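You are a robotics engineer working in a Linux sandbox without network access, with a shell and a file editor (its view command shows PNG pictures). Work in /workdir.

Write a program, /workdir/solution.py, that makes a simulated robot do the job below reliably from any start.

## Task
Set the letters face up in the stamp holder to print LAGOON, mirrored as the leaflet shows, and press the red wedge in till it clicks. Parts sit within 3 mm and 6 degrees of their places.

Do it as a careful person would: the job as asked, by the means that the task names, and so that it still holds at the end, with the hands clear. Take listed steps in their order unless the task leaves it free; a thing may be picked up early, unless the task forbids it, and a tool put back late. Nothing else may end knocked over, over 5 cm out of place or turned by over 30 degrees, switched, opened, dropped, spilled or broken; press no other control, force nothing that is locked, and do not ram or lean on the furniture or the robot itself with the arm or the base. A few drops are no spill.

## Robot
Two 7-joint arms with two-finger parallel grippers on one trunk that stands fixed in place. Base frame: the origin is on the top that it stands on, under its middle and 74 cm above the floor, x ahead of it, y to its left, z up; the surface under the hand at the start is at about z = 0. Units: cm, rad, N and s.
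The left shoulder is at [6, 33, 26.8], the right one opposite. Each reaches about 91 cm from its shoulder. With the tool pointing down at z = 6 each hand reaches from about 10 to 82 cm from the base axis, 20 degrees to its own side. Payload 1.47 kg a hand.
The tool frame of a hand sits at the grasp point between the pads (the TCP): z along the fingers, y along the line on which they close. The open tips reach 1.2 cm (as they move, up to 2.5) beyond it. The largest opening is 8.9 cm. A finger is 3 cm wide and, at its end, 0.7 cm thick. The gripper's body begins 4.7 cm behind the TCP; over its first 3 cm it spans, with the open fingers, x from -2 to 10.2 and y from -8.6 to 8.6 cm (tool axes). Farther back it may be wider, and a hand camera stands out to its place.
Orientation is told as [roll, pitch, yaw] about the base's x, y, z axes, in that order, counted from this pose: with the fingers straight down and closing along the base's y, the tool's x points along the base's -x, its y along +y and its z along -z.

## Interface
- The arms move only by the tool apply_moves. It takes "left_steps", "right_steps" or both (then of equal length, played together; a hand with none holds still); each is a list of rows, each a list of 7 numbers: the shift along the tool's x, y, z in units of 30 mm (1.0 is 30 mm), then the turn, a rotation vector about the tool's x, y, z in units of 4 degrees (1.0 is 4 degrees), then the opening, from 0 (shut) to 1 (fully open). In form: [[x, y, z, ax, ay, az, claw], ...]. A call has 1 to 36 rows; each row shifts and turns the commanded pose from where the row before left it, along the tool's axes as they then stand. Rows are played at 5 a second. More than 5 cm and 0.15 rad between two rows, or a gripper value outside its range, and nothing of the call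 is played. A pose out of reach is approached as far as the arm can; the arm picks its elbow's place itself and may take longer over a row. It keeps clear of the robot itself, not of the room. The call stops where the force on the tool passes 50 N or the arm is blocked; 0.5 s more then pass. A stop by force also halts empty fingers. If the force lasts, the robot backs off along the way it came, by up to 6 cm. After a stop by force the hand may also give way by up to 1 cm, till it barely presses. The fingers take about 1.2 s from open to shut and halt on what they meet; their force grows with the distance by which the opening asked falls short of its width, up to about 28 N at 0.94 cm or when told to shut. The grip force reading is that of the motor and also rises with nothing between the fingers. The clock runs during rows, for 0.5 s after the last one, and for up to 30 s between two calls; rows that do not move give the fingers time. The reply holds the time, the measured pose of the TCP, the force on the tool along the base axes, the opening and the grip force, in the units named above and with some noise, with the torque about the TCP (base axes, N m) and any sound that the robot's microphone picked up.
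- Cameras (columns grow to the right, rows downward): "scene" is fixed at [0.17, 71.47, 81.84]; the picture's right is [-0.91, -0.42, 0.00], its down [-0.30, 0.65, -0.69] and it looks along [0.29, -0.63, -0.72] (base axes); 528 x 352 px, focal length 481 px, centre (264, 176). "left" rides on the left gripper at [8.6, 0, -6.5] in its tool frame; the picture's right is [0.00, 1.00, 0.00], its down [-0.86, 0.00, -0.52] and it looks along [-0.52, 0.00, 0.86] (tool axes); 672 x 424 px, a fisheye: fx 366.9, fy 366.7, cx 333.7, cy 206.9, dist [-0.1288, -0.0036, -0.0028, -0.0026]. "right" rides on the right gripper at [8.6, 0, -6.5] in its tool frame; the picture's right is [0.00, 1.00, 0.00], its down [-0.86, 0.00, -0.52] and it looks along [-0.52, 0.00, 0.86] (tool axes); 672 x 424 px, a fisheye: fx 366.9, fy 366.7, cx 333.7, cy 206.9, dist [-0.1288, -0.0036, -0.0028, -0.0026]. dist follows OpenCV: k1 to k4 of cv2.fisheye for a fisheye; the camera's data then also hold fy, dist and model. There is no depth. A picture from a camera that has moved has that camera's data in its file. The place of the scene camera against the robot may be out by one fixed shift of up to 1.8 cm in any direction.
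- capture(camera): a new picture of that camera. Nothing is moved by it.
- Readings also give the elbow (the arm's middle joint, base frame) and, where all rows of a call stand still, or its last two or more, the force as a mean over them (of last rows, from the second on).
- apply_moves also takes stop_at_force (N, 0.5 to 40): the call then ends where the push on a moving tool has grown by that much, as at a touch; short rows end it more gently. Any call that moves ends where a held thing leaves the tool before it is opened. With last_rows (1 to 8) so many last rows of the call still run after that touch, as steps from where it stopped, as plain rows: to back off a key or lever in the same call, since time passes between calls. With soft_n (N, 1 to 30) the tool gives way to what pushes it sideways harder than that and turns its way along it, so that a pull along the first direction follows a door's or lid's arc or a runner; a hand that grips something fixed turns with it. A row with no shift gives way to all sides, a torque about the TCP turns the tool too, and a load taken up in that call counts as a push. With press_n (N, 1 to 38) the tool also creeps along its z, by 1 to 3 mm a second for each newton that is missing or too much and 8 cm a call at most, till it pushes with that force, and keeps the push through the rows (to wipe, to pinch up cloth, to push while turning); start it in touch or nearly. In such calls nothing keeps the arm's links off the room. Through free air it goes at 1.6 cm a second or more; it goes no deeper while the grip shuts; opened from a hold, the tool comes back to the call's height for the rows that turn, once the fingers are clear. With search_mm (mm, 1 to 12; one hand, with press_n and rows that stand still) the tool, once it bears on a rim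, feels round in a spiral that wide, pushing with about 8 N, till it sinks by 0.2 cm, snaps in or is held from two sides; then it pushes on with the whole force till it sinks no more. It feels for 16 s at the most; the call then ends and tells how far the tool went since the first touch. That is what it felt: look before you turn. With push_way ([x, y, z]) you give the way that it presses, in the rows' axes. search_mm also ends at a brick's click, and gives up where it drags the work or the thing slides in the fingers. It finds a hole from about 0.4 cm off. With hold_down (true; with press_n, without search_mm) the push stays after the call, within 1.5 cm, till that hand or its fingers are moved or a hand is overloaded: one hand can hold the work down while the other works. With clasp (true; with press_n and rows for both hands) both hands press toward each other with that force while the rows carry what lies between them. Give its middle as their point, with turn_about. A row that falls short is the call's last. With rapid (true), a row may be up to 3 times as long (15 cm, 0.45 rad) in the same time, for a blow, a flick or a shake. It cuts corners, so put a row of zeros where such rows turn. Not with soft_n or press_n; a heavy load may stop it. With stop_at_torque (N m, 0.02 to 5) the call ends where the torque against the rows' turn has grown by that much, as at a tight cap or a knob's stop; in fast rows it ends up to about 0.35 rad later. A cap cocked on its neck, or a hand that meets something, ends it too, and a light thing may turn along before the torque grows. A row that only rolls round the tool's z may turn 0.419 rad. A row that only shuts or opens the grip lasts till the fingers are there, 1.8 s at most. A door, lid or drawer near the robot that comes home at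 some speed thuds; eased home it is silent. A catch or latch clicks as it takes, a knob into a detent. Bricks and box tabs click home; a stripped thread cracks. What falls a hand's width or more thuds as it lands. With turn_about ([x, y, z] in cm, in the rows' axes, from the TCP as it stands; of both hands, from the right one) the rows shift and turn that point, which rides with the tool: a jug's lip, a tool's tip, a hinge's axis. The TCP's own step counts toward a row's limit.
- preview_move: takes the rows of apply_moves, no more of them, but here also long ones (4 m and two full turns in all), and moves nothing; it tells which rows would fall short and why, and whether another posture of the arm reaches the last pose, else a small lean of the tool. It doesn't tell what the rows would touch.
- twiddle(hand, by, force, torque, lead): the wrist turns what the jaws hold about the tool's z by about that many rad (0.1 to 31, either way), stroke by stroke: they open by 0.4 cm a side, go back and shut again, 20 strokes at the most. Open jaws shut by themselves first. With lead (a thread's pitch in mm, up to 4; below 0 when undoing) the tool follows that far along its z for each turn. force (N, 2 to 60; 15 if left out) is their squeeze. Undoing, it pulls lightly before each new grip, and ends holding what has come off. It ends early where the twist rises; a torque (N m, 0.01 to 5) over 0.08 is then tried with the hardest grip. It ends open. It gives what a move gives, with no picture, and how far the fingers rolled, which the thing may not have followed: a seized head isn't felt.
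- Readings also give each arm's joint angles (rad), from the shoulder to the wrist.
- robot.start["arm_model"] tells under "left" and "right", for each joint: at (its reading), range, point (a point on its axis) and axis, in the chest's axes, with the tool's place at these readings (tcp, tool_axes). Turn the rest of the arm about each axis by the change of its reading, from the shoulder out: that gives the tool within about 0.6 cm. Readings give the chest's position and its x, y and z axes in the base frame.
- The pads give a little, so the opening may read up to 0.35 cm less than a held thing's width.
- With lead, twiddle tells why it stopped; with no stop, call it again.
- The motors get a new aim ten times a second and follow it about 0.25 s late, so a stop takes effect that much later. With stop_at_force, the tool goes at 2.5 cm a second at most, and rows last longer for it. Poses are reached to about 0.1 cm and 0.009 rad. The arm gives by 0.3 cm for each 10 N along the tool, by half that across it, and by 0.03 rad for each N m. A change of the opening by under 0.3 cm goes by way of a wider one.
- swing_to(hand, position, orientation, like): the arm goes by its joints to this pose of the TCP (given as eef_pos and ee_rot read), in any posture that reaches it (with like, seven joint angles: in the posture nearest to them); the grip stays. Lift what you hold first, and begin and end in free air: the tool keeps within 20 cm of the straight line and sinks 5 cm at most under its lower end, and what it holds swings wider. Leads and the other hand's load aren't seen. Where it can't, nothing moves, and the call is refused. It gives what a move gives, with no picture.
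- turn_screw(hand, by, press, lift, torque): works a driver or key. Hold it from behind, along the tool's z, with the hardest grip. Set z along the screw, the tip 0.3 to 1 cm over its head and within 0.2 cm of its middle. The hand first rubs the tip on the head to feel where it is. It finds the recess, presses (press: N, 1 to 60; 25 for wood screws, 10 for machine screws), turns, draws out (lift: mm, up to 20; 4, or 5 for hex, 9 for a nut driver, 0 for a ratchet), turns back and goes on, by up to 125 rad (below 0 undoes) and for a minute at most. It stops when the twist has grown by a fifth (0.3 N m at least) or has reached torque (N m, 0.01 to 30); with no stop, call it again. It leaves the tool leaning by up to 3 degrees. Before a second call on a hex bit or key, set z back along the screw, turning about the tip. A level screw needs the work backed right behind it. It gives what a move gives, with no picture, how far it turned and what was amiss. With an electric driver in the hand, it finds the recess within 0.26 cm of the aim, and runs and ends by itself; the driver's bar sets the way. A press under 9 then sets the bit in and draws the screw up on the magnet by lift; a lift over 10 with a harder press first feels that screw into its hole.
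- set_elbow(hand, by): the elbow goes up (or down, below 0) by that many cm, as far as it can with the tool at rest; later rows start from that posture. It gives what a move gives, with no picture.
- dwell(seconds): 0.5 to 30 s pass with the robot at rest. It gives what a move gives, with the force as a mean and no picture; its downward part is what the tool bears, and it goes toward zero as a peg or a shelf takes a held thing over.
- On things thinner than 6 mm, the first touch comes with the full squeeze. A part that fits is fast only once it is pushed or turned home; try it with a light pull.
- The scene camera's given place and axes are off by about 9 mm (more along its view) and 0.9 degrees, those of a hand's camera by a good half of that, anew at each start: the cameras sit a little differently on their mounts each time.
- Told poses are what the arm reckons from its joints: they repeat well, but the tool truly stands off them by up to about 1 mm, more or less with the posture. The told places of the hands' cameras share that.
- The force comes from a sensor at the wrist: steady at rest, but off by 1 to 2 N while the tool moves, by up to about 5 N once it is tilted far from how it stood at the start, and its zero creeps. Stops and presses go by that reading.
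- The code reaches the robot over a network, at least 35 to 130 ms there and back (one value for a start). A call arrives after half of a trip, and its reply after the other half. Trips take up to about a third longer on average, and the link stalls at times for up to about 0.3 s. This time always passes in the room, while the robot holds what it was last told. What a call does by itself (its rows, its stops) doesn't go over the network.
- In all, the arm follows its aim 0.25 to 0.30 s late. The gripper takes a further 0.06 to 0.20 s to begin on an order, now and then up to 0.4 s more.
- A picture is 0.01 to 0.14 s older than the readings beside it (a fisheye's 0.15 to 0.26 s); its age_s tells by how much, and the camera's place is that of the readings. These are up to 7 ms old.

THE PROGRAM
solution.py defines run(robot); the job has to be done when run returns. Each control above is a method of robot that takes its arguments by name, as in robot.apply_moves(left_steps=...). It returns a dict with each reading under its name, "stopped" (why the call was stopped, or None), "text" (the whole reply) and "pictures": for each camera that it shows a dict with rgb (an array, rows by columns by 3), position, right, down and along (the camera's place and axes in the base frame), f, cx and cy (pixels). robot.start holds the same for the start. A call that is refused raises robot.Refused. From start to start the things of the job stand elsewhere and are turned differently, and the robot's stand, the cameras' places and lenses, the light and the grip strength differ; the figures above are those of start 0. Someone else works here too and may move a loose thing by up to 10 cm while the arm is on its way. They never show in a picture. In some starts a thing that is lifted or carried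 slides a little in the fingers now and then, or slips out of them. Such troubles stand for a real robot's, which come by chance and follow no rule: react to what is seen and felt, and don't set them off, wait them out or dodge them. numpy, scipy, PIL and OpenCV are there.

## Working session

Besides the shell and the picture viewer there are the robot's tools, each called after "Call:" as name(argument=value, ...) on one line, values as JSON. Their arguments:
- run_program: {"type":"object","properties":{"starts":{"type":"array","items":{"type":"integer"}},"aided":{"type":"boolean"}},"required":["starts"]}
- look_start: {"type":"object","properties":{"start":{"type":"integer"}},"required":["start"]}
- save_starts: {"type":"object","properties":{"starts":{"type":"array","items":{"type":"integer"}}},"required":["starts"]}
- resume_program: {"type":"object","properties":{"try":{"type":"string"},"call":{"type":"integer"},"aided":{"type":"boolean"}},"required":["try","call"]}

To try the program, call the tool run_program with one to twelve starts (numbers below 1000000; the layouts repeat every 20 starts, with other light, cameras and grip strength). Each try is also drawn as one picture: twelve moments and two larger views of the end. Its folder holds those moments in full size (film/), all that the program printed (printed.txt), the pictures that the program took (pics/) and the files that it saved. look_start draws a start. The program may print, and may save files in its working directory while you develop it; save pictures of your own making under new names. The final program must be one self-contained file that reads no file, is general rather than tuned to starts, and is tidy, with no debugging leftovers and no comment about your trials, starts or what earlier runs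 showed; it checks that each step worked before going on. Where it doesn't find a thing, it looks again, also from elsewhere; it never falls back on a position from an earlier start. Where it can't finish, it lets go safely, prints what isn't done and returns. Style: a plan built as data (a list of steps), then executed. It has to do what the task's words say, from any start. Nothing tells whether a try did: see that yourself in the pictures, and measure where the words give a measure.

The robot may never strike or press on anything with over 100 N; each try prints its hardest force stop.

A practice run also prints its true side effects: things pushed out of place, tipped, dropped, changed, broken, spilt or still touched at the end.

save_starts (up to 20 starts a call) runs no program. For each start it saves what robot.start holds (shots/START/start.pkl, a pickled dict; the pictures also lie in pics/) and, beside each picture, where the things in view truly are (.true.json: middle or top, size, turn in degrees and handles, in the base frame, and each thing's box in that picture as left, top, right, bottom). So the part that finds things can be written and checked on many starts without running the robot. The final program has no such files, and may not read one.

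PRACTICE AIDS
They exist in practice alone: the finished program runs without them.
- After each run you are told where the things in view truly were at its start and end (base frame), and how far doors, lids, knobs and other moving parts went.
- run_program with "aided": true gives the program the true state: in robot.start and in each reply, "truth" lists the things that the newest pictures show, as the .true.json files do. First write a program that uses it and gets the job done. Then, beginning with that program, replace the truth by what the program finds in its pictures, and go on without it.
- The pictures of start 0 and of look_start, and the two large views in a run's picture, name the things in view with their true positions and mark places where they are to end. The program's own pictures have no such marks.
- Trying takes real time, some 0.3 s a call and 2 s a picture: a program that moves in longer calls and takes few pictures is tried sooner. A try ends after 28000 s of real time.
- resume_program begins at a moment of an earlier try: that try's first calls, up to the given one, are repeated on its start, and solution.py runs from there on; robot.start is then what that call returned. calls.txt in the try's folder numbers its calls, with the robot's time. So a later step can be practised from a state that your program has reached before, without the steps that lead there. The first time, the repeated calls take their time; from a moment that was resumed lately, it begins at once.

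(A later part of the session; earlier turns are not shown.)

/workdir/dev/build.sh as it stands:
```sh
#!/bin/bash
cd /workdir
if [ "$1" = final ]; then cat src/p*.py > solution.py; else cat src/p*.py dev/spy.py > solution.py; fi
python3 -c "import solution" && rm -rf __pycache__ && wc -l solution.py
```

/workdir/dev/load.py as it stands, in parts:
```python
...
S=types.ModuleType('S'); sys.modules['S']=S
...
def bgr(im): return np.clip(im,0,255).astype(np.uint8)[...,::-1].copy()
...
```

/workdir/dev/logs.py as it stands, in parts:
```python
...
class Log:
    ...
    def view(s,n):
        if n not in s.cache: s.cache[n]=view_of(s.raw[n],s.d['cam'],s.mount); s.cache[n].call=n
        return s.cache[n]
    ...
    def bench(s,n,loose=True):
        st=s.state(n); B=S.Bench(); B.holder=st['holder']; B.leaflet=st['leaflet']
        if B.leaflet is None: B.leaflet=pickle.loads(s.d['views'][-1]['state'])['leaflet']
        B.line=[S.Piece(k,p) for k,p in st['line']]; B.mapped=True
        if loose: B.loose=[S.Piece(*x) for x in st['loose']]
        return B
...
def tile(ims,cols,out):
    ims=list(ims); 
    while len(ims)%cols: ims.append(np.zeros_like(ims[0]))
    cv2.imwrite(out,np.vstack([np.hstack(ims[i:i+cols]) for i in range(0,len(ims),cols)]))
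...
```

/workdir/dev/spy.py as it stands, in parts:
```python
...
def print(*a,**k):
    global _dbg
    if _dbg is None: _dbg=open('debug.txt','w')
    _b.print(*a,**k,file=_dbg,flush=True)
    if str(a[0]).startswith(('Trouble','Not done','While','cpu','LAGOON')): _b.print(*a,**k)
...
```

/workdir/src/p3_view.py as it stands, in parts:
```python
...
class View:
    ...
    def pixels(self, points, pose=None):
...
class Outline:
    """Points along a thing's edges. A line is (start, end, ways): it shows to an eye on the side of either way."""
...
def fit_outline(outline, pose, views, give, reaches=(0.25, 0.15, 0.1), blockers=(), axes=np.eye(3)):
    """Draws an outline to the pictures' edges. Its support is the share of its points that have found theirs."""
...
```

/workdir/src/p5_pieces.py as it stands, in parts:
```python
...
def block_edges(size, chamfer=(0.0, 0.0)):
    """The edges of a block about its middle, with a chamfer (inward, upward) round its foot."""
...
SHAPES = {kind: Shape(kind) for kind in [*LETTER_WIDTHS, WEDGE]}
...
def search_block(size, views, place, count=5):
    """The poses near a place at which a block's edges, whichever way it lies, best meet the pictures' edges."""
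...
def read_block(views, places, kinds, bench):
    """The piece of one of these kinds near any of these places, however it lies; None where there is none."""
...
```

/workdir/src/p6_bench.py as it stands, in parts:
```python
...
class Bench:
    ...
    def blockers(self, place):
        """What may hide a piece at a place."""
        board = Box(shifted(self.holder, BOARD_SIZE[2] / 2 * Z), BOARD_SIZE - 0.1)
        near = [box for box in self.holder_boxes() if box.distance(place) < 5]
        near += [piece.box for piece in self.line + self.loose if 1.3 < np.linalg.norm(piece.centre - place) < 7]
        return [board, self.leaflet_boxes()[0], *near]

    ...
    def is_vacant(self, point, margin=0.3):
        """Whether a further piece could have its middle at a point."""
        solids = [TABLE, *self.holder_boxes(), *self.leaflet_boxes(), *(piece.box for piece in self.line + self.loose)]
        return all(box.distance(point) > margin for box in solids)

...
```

```bash
cd /workdir && cat > dev/t43.py <<'EOF'
from logs import *
ims=[]
old=S.settled
def spy(p,v,b):
    r=old(p,v,b); print('  settled',p.kind,p.sure,r[0].centre,round(r[1],2),r[0].level); return r
for f,nn in (('025_start27',77),('020_start6',267),('020_start5',145)):
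    L=Log('/workdir/runs/'+f)
    for name,calls,place,kinds,res,n in L.reads:
        if name=='read_block' and n==nn:
            B=L.bench(calls[-1]); V=[L.view(c) for c in calls]; print(f,place,kinds,[(p.kind,p.centre) for p in B.loose if np.linalg.norm(p.centre-place[0])<5], B.holder[:2,3])
            for size in {tuple(S.SHAPES[k].size) for k in kinds}:
                o=S.Outline(S.block_edges(size),step=.25)
                print(size[0],[(round(S.fit_outline(o,p,V,S.LOOSE,(0.3,0.2,0.1),B.blockers(place[0])).support,2),B.is_vacant(p[:3,3])) for p in S.search_block(size,V,place[0])])
            S.settled=spy; S.read_block(V,place,kinds,B)
            for v in (V*2)[:5]:
                p=v.pixels(place[0]); ims.append(cv2.resize(cv2.getRectSubPix(bgr(v.rgb),(130,130),tuple(map(float,p))),None,fx=2,fy=2,interpolation=cv2.INTER_CUBIC))
tile(ims,5,'/workdir/miss.png')
EOF
cd dev && python3 t43.py | head -70; cat ../runs/020_start6/printed.txt | head -20;  cat ../runs/025_start27/printed.txt
```

```text
025_start27 [array([37.129, 22.253,  1.9  ])] ['A', 'G', 'L', 'N', 'O'] [] [ 36.805 -11.999]
2.1 [(0.33, True), (0.34, True), (0.3, True), (0.34, True), (0.31, True)]
2.6 [(0.31, True), (0.34, True), (0.34, True), (0.32, True), (0.29, True)]
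2.0 [(0.33, True), (0.34, True), (0.3, True), (0.36, True), (0.27, True)]
1.8 [(0.36, True), (0.36, True), (0.31, True), (0.3, True), (0.31, True)]
2.4 [(0.42, True), (0.37, True), (0.28, True), (0.32, True), (0.3, True)]
020_start6 [array([ 17.357, -32.494,   1.9  ])] ['A', 'G', 'L', 'N', 'O'] [('O', array([ 17.097, -31.087,   1.685]))] [ 31.778 -11.938]
2.1 [(0.68, False), (0.5, False), (0.56, False), (0.48, False), (0.51, False)]
2.6 [(0.69, False), (0.52, False), (0.67, False), (0.53, False), (0.55, False)]
2.0 [(0.66, False), (0.57, False), (0.56, False), (0.54, False), (0.48, False)]
1.8 [(0.5, False), (0.52, False), (0.56, False), (0.54, False), (0.49, False)]
2.4 [(0.57, False), (0.62, False), (0.54, False), (0.49, False), (0.52, False)]
020_start5 [array([ 24.856, -19.542,   1.9  ])] ['A', 'G', 'L', 'N', 'O'] [('G', array([ 24.563, -17.821,   2.375]))] [ 36.802 -11.957]
2.1 [(0.58, False), (0.67, False), (0.48, False), (0.44, False), (0.43, False)]
2.6 [(0.66, False), (0.54, False), (0.47, False), (0.38, False), (0.38, False)]
2.0 [(0.66, False), (0.62, False), (0.55, False), (0.43, False), (0.6, False)]
1.8 [(0.64, False), (0.55, False), (0.61, False), (0.58, False), (0.36, False)]
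2.4 [(0.62, False), (0.63, False), (0.5, False), (0.48, False), (0.45, False)]
Trouble at 'set the L (piece 1)': the L is no longer where it was
Trouble at 'set the A (piece 2)': there is no free way for the arm
Trouble at 'find the pieces': not in sight: A
Trouble at 'set the A (piece 2)': there is no free way for the arm
Trouble at 'set the A (piece 2)': there is no free way for the arm
Trouble at 'set the A (piece 2)': there is no free way for the arm
Trouble at 'set the A (piece 2)': there is no free way for the arm
Trouble at 'set the A (piece 2)': there is no free way for the arm
Trouble at 'set the A (piece 2)': there is no free way for the arm
Not done: find the pieces; set the A (piece 2); set the G (piece 3); set the O (piece 4); set the O (piece 5); set the N (piece 6); proofread the line; set the wedge (piece 7); press the wedge till it clicks; check the stamp and take the hand away
cpu 289 calls 1025 time 1743
Trouble at 'find the pieces': not in sight: G
LAGOON is set and the wedge has clicked.
cpu 83 calls 481 time 740
```

View /workdir/miss.png

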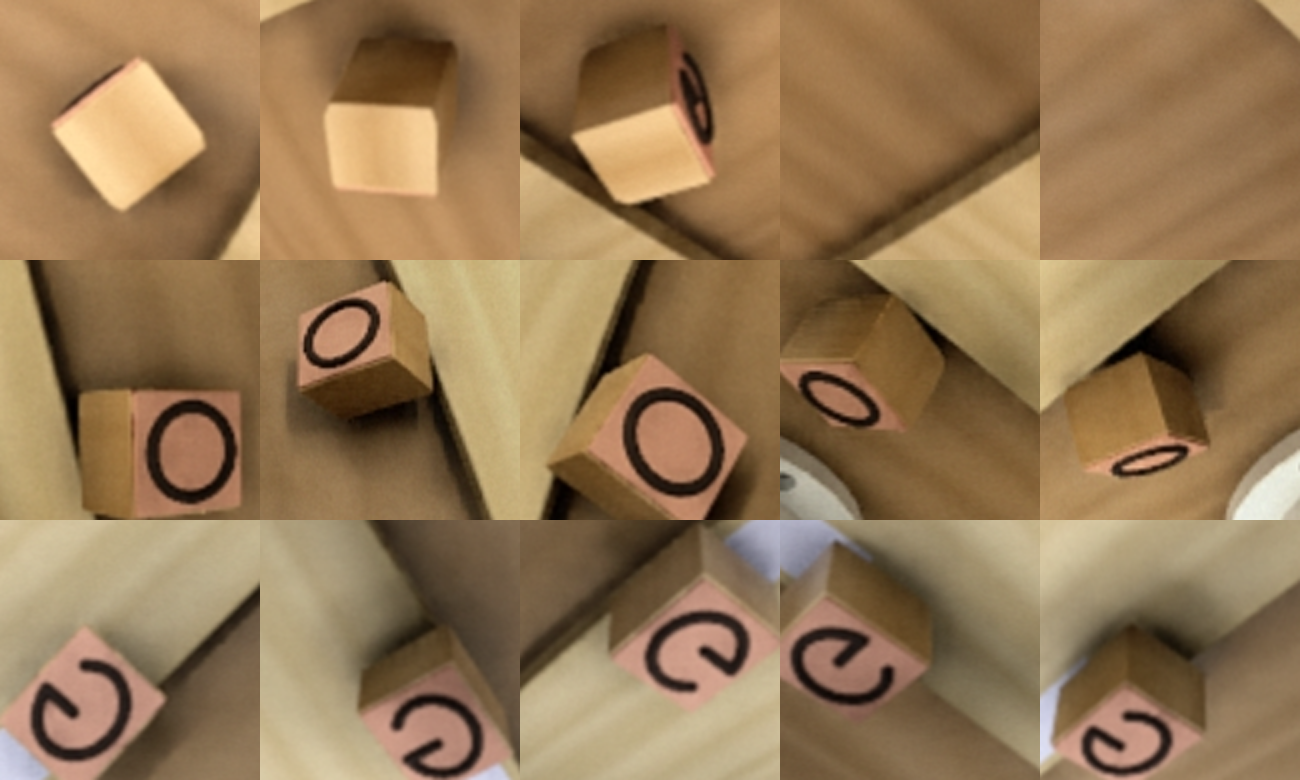

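```bash
cd /workdir && dev/build.sh final && python3 dev/unused.py && cp solution.py dev/final_v2.py && rm -f m.png miss.png g1000.png ends027.png
```

```text
1813 solution.py
unused: ['_', '__init__']
long []
3 blank []
['    """Always does the first step of the plan that isn\'t done; trouble may undo earlier ones."""']
```

Call:
run_program(starts=[2006,2007,2008,2009,2010,2011,2012,2013], aided=false)

```text
start 2006: the program ran to its end; ended at 547 s after 363 calls; force stops 0; side effects: none; picture: runs/028_start2006/film.png
truly, at the start (base frame, cm): letter l block middle [25.4, -3.4, 2.4], turned -160.0 degrees; letter a block middle [32.3, -45.7, 1.1], turned -1.0 degrees; letter g block middle [22.6, -19.1, 2.4], turned 6.0 degrees; letter o block middle [17.1, -31.1, 1.7], turned 76.0 degrees; letter o block middle [29.6, 2.7, 2.4], turned -37.0 degrees; letter n block middle [31.3, -27.7, 2.4], turned -170.0 degrees; red locking wedge middle [38.0, -18.2, 2.3], turned 89.0 degrees; letter e block middle [34.3, 14.0, 2.4], turned -90.0 degrees; letter stamp leaflet middle [56.4, -7.6, 13.3], turned -90.0 degrees; letter c block middle [28.8, -37.0, 2.4], turned -90.0 degrees; letter m block middle [24.3, 5.5, 2.4], turned -90.0 degrees; stamp holder middle [31.8, -12.0, 2.6], turned -90.0 degrees; stamp project board middle [31.8, -12.0, 1.0], turned -90.0 degrees
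truly, at the end (base frame, cm): letter l block middle [31.8, -18.6, 4.4], turned -90.0 degrees; letter a block middle [31.8, -16.7, 4.4], turned -90.0 degrees; letter g block middle [31.8, -14.4, 4.4], turned -90.0 degrees; letter o block middle [31.9, -9.4, 4.4], turned 90.0 degrees; letter o block middle [31.8, -12.0, 4.4], turned 90.0 degrees; letter n block middle [31.8, -7.2, 4.4], turned 90.0 degrees; red locking wedge middle [31.8, -5.3, 4.3], turned 90.0 degrees; letter c block middle [28.8, -37.0, 2.4], turned -90.0 degrees; stamp holder middle [31.8, -12.0, 2.6], turned -90.0 degrees; stamp project board middle [31.8, -12.0, 1.0], turned -90.0 degrees
Done: move the left hand aside
Done: find the holder
Done: find the pieces
Done: set the L (piece 1)
Done: set the A (piece 2)
Done: set the G (piece 3)
Done: set the O (piece 4)
Done: set the O (piece 5)
Done: set the N (piece 6)
Done: proofread the line
Done: set the wedge (piece 7)
Done: press the wedge till it clicks
Done: check the stamp and take the hand away
LAGOON is set and the wedge has clicked.

start 2007: the program ran to its end; ended at 632 s after 458 calls; force stops 0; side effects: none; picture: runs/028_start2007/film.png
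truly, at the start (base frame, cm): letter l block middle [33.6, 0.4, 2.4], turned -54.0 degrees; letter a block middle [29.4, -31.9, 2.4], turned -120.0 degrees; letter g block middle [37.1, 22.3, 1.4], turned -22.0 degrees; letter o block middle [48.2, -22.7, 2.4], turned -175.0 degrees; letter o block middle [45.3, 13.2, 2.4], turned -121.0 degrees; letter n block middle [29.6, -26.1, 2.4], turned -49.0 degrees; red locking wedge middle [52.3, -16.7, 0.7], turned 175.0 degrees; stamp holder middle [36.8, -12.0, 2.6], turned -90.0 degrees; stamp project board middle [36.8, -12.0, 1.0], turned -90.0 degrees; letter e block middle [39.3, 14.0, 2.4], turned -90.0 degrees; letter stamp leaflet middle [63.5, -8.8, 13.3], turned -90.0 degrees; letter m block middle [29.3, 5.5, 2.4], turned -90.0 degrees; letter c block middle [33.8, -37.0, 2.4], turned -90.0 degrees
truly, at the end (base frame, cm): letter l block middle [36.8, -18.6, 4.4], turned -90.0 degrees; letter a block middle [36.9, -16.7, 4.4], turned -90.0 degrees; letter g block middle [36.8, -14.4, 4.4], turned -90.0 degrees; letter o block middle [36.8, -9.4, 4.4], turned 90.0 degrees; letter o block middle [36.9, -12.0, 4.4], turned 90.0 degrees; letter n block middle [36.8, -7.1, 4.4], turned -90.0 degrees; red locking wedge middle [36.8, -5.3, 4.3], turned 90.0 degrees; letter c block middle [33.8, -37.0, 2.4], turned -90.0 degrees; stamp holder middle [36.8, -12.0, 2.6], turned -90.0 degrees; stamp project board middle [36.8, -12.0, 1.0], turned -90.0 degrees
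Done: move the left hand aside
Done: find the holder
Done: find the pieces
Trouble at 'set the L (piece 1)': the L is no longer where it was
Done: find the pieces
Done: set the L (piece 1)
Done: set the A (piece 2)
Done: set the G (piece 3)
Done: set the O (piece 4)
Done: set the O (piece 5)
Done: set the N (piece 6)
Done: proofread the line
Done: set the wedge (piece 7)
Done: press the wedge till it clicks
Done: check the stamp and take the hand away
LAGOON is set and the wedge has clicked.

start 2008: the program ran to its end; ended at 568 s after 408 calls; force stops 0; side effects: none; picture: runs/028_start2008/film.png
truly, at the start (base frame, cm): letter l block middle [41.3, 6.2, 2.4], turned -56.0 degrees; letter a block middle [39.1, -21.4, 2.4], turned -113.0 degrees; letter g block middle [15.2, 12.2, 1.4], turned 72.0 degrees; letter o block middle [40.5, -39.4, 2.4], turned 60.0 degrees; letter o block middle [46.7, -5.0, 1.4], turned -80.0 degrees; letter n block middle [43.1, -14.6, 2.4], turned -20.0 degrees; red locking wedge middle [38.5, -45.7, 1.1], turned -22.0 degrees; letter stamp leaflet middle [57.8, -12.0, 13.3], turned -90.0 degrees; letter c block middle [28.8, -37.0, 2.4], turned -90.0 degrees; stamp holder middle [31.8, -12.0, 2.6], turned -90.0 degrees; letter e block middle [34.3, 14.0, 2.4], turned -90.0 degrees; stamp project board middle [31.8, -12.0, 1.0], turned -90.0 degrees; letter m block middle [24.3, 5.5, 2.4], turned -90.0 degrees
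truly, at the end (base frame, cm): letter l block middle [31.8, -18.6, 4.4], turned -90.0 degrees; letter a block middle [31.8, -16.7, 4.4], turned -90.0 degrees; letter g block middle [31.8, -14.4, 4.4], turned -90.0 degrees; letter o block middle [31.8, -12.0, 4.4], turned 90.0 degrees; letter o block middle [31.8, -9.4, 4.4], turned 90.0 degrees; letter n block middle [31.9, -7.2, 4.4], turned -89.0 degrees; red locking wedge middle [31.8, -5.3, 4.3], turned 90.0 degrees; letter c block middle [28.8, -37.0, 2.4], turned -90.0 degrees; stamp holder middle [31.8, -12.0, 2.6], turned -90.0 degrees; stamp project board middle [31.8, -12.0, 1.0], turned -90.0 degrees
Done: move the left hand aside
Done: find the holder
Done: find the pieces
Done: set the L (piece 1)
Done: set the A (piece 2)
Done: set the G (piece 3)
Done: set the O (piece 4)
Done: set the O (piece 5)
Done: set the N (piece 6)
Done: proofread the line
Done: set the wedge (piece 7)
Done: press the wedge till it clicks
Done: check the stamp and take the hand away
LAGOON is set and the wedge has clicked.

start 2009: the program ran to its end; ended at 679 s after 453 calls; force stops 0; side effects: none; picture: runs/028_start2009/film.png
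truly, at the start (base frame, cm): letter l block middle [22.4, 25.9, 1.2], turned -10.0 degrees; letter a block middle [25.3, -27.5, 2.4], turned 46.0 degrees; letter g block middle [19.1, 0.4, 2.4], turned 125.0 degrees; letter o block middle [34.5, -40.7, 1.4], turned -167.0 degrees; letter o block middle [30.5, 27.3, 1.4], turned 166.0 degrees; letter n block middle [38.2, -22.3, 2.4], turned 161.0 degrees; red locking wedge middle [10.7, -21.7, 1.4], turned -97.0 degrees; letter stamp leaflet middle [52.1, -7.4, 13.3], turned -88.0 degrees; stamp holder middle [26.8, -7.0, 2.6], turned -90.0 degrees; letter e block middle [29.3, 19.0, 2.4], turned -90.0 degrees; stamp project board middle [26.8, -7.0, 1.0], turned -90.0 degrees; letter c block middle [23.8, -32.0, 2.4], turned -90.0 degrees; letter m block middle [19.3, 10.5, 2.4], turned -90.0 degrees
truly, at the end (base frame, cm): letter l block middle [26.8, -13.6, 4.4], turned -90.0 degrees; letter a block middle [26.9, -11.7, 4.4], turned -90.0 degrees; letter g block middle [26.8, -9.4, 4.4], turned -90.0 degrees; letter o block middle [26.8, -6.9, 4.4], turned -90.0 degrees; letter o block middle [26.8, -4.4, 4.4], turned -90.0 degrees; letter n block middle [26.9, -2.1, 4.4], turned 90.0 degrees; red locking wedge middle [26.8, -0.3, 4.3], turned 89.0 degrees; letter c block middle [23.8, -32.0, 2.4], turned -90.0 degrees
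Done: move the left hand aside
Done: find the holder
Done: find the pieces
Done: set the L (piece 1)
Done: set the A (piece 2)
Done: set the G (piece 3)
Done: set the O (piece 4)
Done: set the O (piece 5)
Done: set the N (piece 6)
Done: proofread the line
Done: set the wedge (piece 7)
Done: press the wedge till it clicks
Done: check the stamp and take the hand away
LAGOON is set and the wedge has clicked.

start 2010: the program ran to its end; ended at 308 s after 221 calls; force stops 0; side effects: none; picture: runs/028_start2010/film.png
truly, at the start (base frame, cm): letter l block middle [44.9, -16.6, 2.4], turned 124.0 degrees; letter a block middle [38.8, -9.3, 2.4], turned 57.0 degrees; letter g block middle [43.0, 7.7, 2.4], turned -75.0 degrees; letter o block middle [49.1, -50.7, 2.4], turned -15.0 degrees; letter o block middle [26.6, 6.3, 2.4], turned 140.0 degrees; letter n block middle [47.1, -41.2, 2.4], turned -111.0 degrees; red locking wedge middle [46.7, -12.3, 2.3], turned -76.0 degrees; letter e block middle [39.3, 4.0, 2.4], turned -90.0 degrees; stamp holder middle [36.8, -22.0, 2.6], turned -90.0 degrees; stamp project board middle [36.8, -22.0, 1.0], turned -90.0 degrees; letter m block middle [29.3, -4.5, 2.4], turned -90.0 degrees; letter stamp leaflet middle [62.2, -20.3, 13.3], turned -93.0 degrees; letter c block middle [33.8, -47.0, 2.4], turned -90.0 degrees
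truly, at the end (base frame, cm): letter l block middle [36.8, -28.6, 4.4], turned -90.0 degrees; letter a block middle [36.9, -26.7, 4.4], turned -90.0 degrees; letter g block middle [36.8, -24.4, 4.4], turned -90.0 degrees; letter o block middle [36.9, -22.0, 4.4], turned 90.0 degrees; letter o block middle [36.8, -19.4, 4.4], turned -89.0 degrees; letter n block middle [36.9, -17.1, 4.4], turned 90.0 degrees; red locking wedge middle [36.8, -15.3, 4.3], turned -90.0 degrees; letter c block middle [33.8, -47.0, 2.4], turned -90.0 degrees; stamp holder middle [36.8, -22.0, 2.6], turned -90.0 degrees; stamp project board middle [36.8, -22.0, 1.0], turned -90.0 degrees; letter stamp leaflet middle [62.2, -20.3, 13.3], turned -93.0 degrees
Done: move the left hand aside
Done: find the holder
Done: find the pieces
Done: set the L (piece 1)
Done: set the A (piece 2)
Done: set the G (piece 3)
Done: set the O (piece 4)
Done: set the O (piece 5)
Done: set the N (piece 6)
Done: proofread the line
Done: set the wedge (piece 7)
Done: press the wedge till it clicks
Done: check the stamp and take the hand away
LAGOON is set and the wedge has clicked.

start 2011: the program ran to its end; ended at 448 s after 323 calls; force stops 0; side effects: none; picture: runs/028_start2011/film.png
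truly, at the start (base frame, cm): letter l block middle [21.4, 4.1, 2.4], turned -3.0 degrees; letter a block middle [16.1, -4.7, 1.2], turned 51.0 degrees; letter g block middle [39.6, 6.0, 2.4], turned 169.0 degrees; letter o block middle [38.0, -56.9, 1.3], turned 124.0 degrees; letter o block middle [19.0, -23.1, 2.4], turned -171.0 degrees; letter n block middle [33.0, -56.9, 1.0], turned 78.0 degrees; red locking wedge middle [20.2, -17.2, 2.3], turned 49.0 degrees; letter stamp leaflet middle [57.0, -18.9, 13.3], turned -92.0 degrees; letter e block middle [34.3, 4.0, 2.4], turned -90.0 degrees; letter c block middle [28.8, -47.0, 2.4], turned -90.0 degrees; letter m block middle [24.3, -4.5, 2.4], turned -90.0 degrees; stamp holder middle [31.8, -22.0, 2.6], turned -90.0 degrees; stamp project board middle [31.8, -22.0, 1.0], turned -90.0 degrees
truly, at the end (base frame, cm): letter l block middle [31.8, -28.7, 4.4], turned -90.0 degrees; letter a block middle [31.8, -26.7, 4.4], turned -90.0 degrees; letter g block middle [31.8, -24.5, 4.4], turned -90.0 degrees; letter o block middle [31.8, -19.4, 4.4], turned 90.0 degrees; letter o block middle [31.8, -22.0, 4.4], turned -90.0 degrees; letter n block middle [31.8, -17.1, 4.4], turned 89.0 degrees; red locking wedge middle [31.8, -15.3, 4.3], turned 90.0 degrees; letter c block middle [28.8, -47.0, 2.4], turned -90.0 degrees; stamp holder middle [31.8, -22.1, 2.6], turned -90.0 degrees; stamp project board middle [31.8, -22.0, 1.0], turned -90.0 degrees; letter stamp leaflet middle [57.0, -18.9, 13.3], turned -92.0 degrees
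Done: move the left hand aside
Done: find the holder
Done: find the pieces
Done: set the L (piece 1)
Done: set the A (piece 2)
Done: set the G (piece 3)
Done: set the O (piece 4)
Done: set the O (piece 5)
Done: set the N (piece 6)
Done: proofread the line
Done: set the wedge (piece 7)
Done: press the wedge till it clicks
Done: check the stamp and take the hand away
LAGOON is set and the wedge has clicked.

start 2012: the program ran to its end; ended at 332 s after 242 calls; force stops 0; side effects: none; picture: runs/028_start2012/film.png
truly, at the start (base frame, cm): letter l block middle [19.8, 0.8, 2.4], turned 160.0 degrees; letter a block middle [41.1, -12.3, 2.4], turned -87.0 degrees; letter g block middle [38.4, -4.7, 2.4], turned -68.0 degrees; letter o block middle [44.6, -24.8, 2.4], turned -11.0 degrees; letter o block middle [31.0, -0.2, 2.4], turned 174.0 degrees; letter n block middle [44.4, -19.2, 2.4], turned -157.0 degrees; red locking wedge middle [41.8, -32.8, 2.3], turned -135.0 degrees; letter c block middle [28.8, -42.0, 2.4], turned -90.0 degrees; letter stamp leaflet middle [57.6, -15.8, 13.3], turned -90.0 degrees; letter e block middle [34.3, 9.0, 2.4], turned -90.0 degrees; stamp holder middle [31.8, -17.0, 2.6], turned -90.0 degrees; stamp project board middle [31.8, -17.0, 1.0], turned -90.0 degrees; letter m block middle [24.3, 0.5, 2.4], turned -90.0 degrees
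truly, at the end (base frame, cm): letter l block middle [31.9, -23.6, 4.4], turned -90.0 degrees; letter a block middle [31.9, -21.7, 4.4], turned -90.0 degrees; letter g block middle [31.9, -19.4, 4.4], turned -90.0 degrees; letter o block middle [31.8, -17.0, 4.4], turned -90.0 degrees; letter o block middle [31.9, -14.4, 4.4], turned 90.0 degrees; letter n block middle [31.8, -12.1, 4.4], turned -89.0 degrees; red locking wedge middle [31.9, -10.3, 4.3], turned 90.0 degrees; letter c block middle [28.8, -42.0, 2.4], turned -90.0 degrees; stamp holder middle [31.9, -17.0, 2.6], turned -90.0 degrees; stamp project board middle [31.8, -17.0, 1.0], turned -90.0 degrees; letter stamp leaflet middle [57.6, -15.8, 13.3], turned -90.0 degrees
Done: move the left hand aside
Done: find the holder
Done: find the pieces
Done: set the L (piece 1)
Done: set the A (piece 2)
Done: set the G (piece 3)
Done: set the O (piece 4)
Done: set the O (piece 5)
Done: set the N (piece 6)
Done: proofread the line
Done: set the wedge (piece 7)
Done: press the wedge till it clicks
Done: check the stamp and take the hand away
LAGOON is set and the wedge has clicked.

start 2013: the program ran to its end; ended at 614 s after 441 calls; force stops 0; side effects: none; picture: runs/028_start2013/film.png
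truly, at the start (base frame, cm): letter l block middle [38.8, 5.3, 2.4], turned -7.0 degrees; letter a block middle [47.3, -37.2, 2.4], turned -170.0 degrees; letter g block middle [39.8, 23.6, 2.4], turned -43.0 degrees; letter o block middle [35.4, -20.9, 2.4], turned -177.0 degrees; letter o block middle [48.4, 1.3, 2.4], turned 97.0 degrees; letter n block middle [40.5, -34.9, 2.4], turned 180.0 degrees; red locking wedge middle [21.9, -26.4, 0.7], turned -157.0 degrees; letter e block middle [39.3, 19.0, 2.4], turned -90.0 degrees; letter m block middle [29.3, 10.5, 2.4], turned -90.0 degrees; stamp holder middle [36.8, -7.0, 2.6], turned -90.0 degrees; letter c block middle [33.8, -32.0, 2.4], turned -90.0 degrees; stamp project board middle [36.8, -7.0, 1.0], turned -90.0 degrees; letter stamp leaflet middle [61.6, -6.6, 13.3], turned -89.0 degrees
truly, at the end (base frame, cm): letter l block middle [36.8, -13.7, 4.4], turned -90.0 degrees; letter a block middle [36.9, -11.7, 4.4], turned -90.0 degrees; letter g block middle [36.8, -9.5, 4.4], turned -90.0 degrees; letter o block middle [36.9, -7.0, 4.4], turned -90.0 degrees; letter o block middle [36.8, -4.4, 4.4], turned -90.0 degrees; letter n block middle [36.9, -2.2, 4.4], turned -90.0 degrees; red locking wedge middle [36.8, -0.3, 4.3], turned -90.0 degrees; letter c block middle [33.8, -32.0, 2.4], turned -90.0 degrees
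Done: move the left hand aside
Done: find the holder
Done: find the pieces
Done: set the L (piece 1)
Done: set the A (piece 2)
Done: set the G (piece 3)
Trouble at 'set the O (piece 4)': the O slipped out of the fingers
Done: find the pieces
Done: set the O (piece 4)
Done: set the O (piece 5)
Done: set the N (piece 6)
Done: proofread the line
Done: set the wedge (piece 7)
Done: press the wedge till it clicks
Done: check the stamp and take the hand away
LAGOON is set and the wedge has clicked.
```

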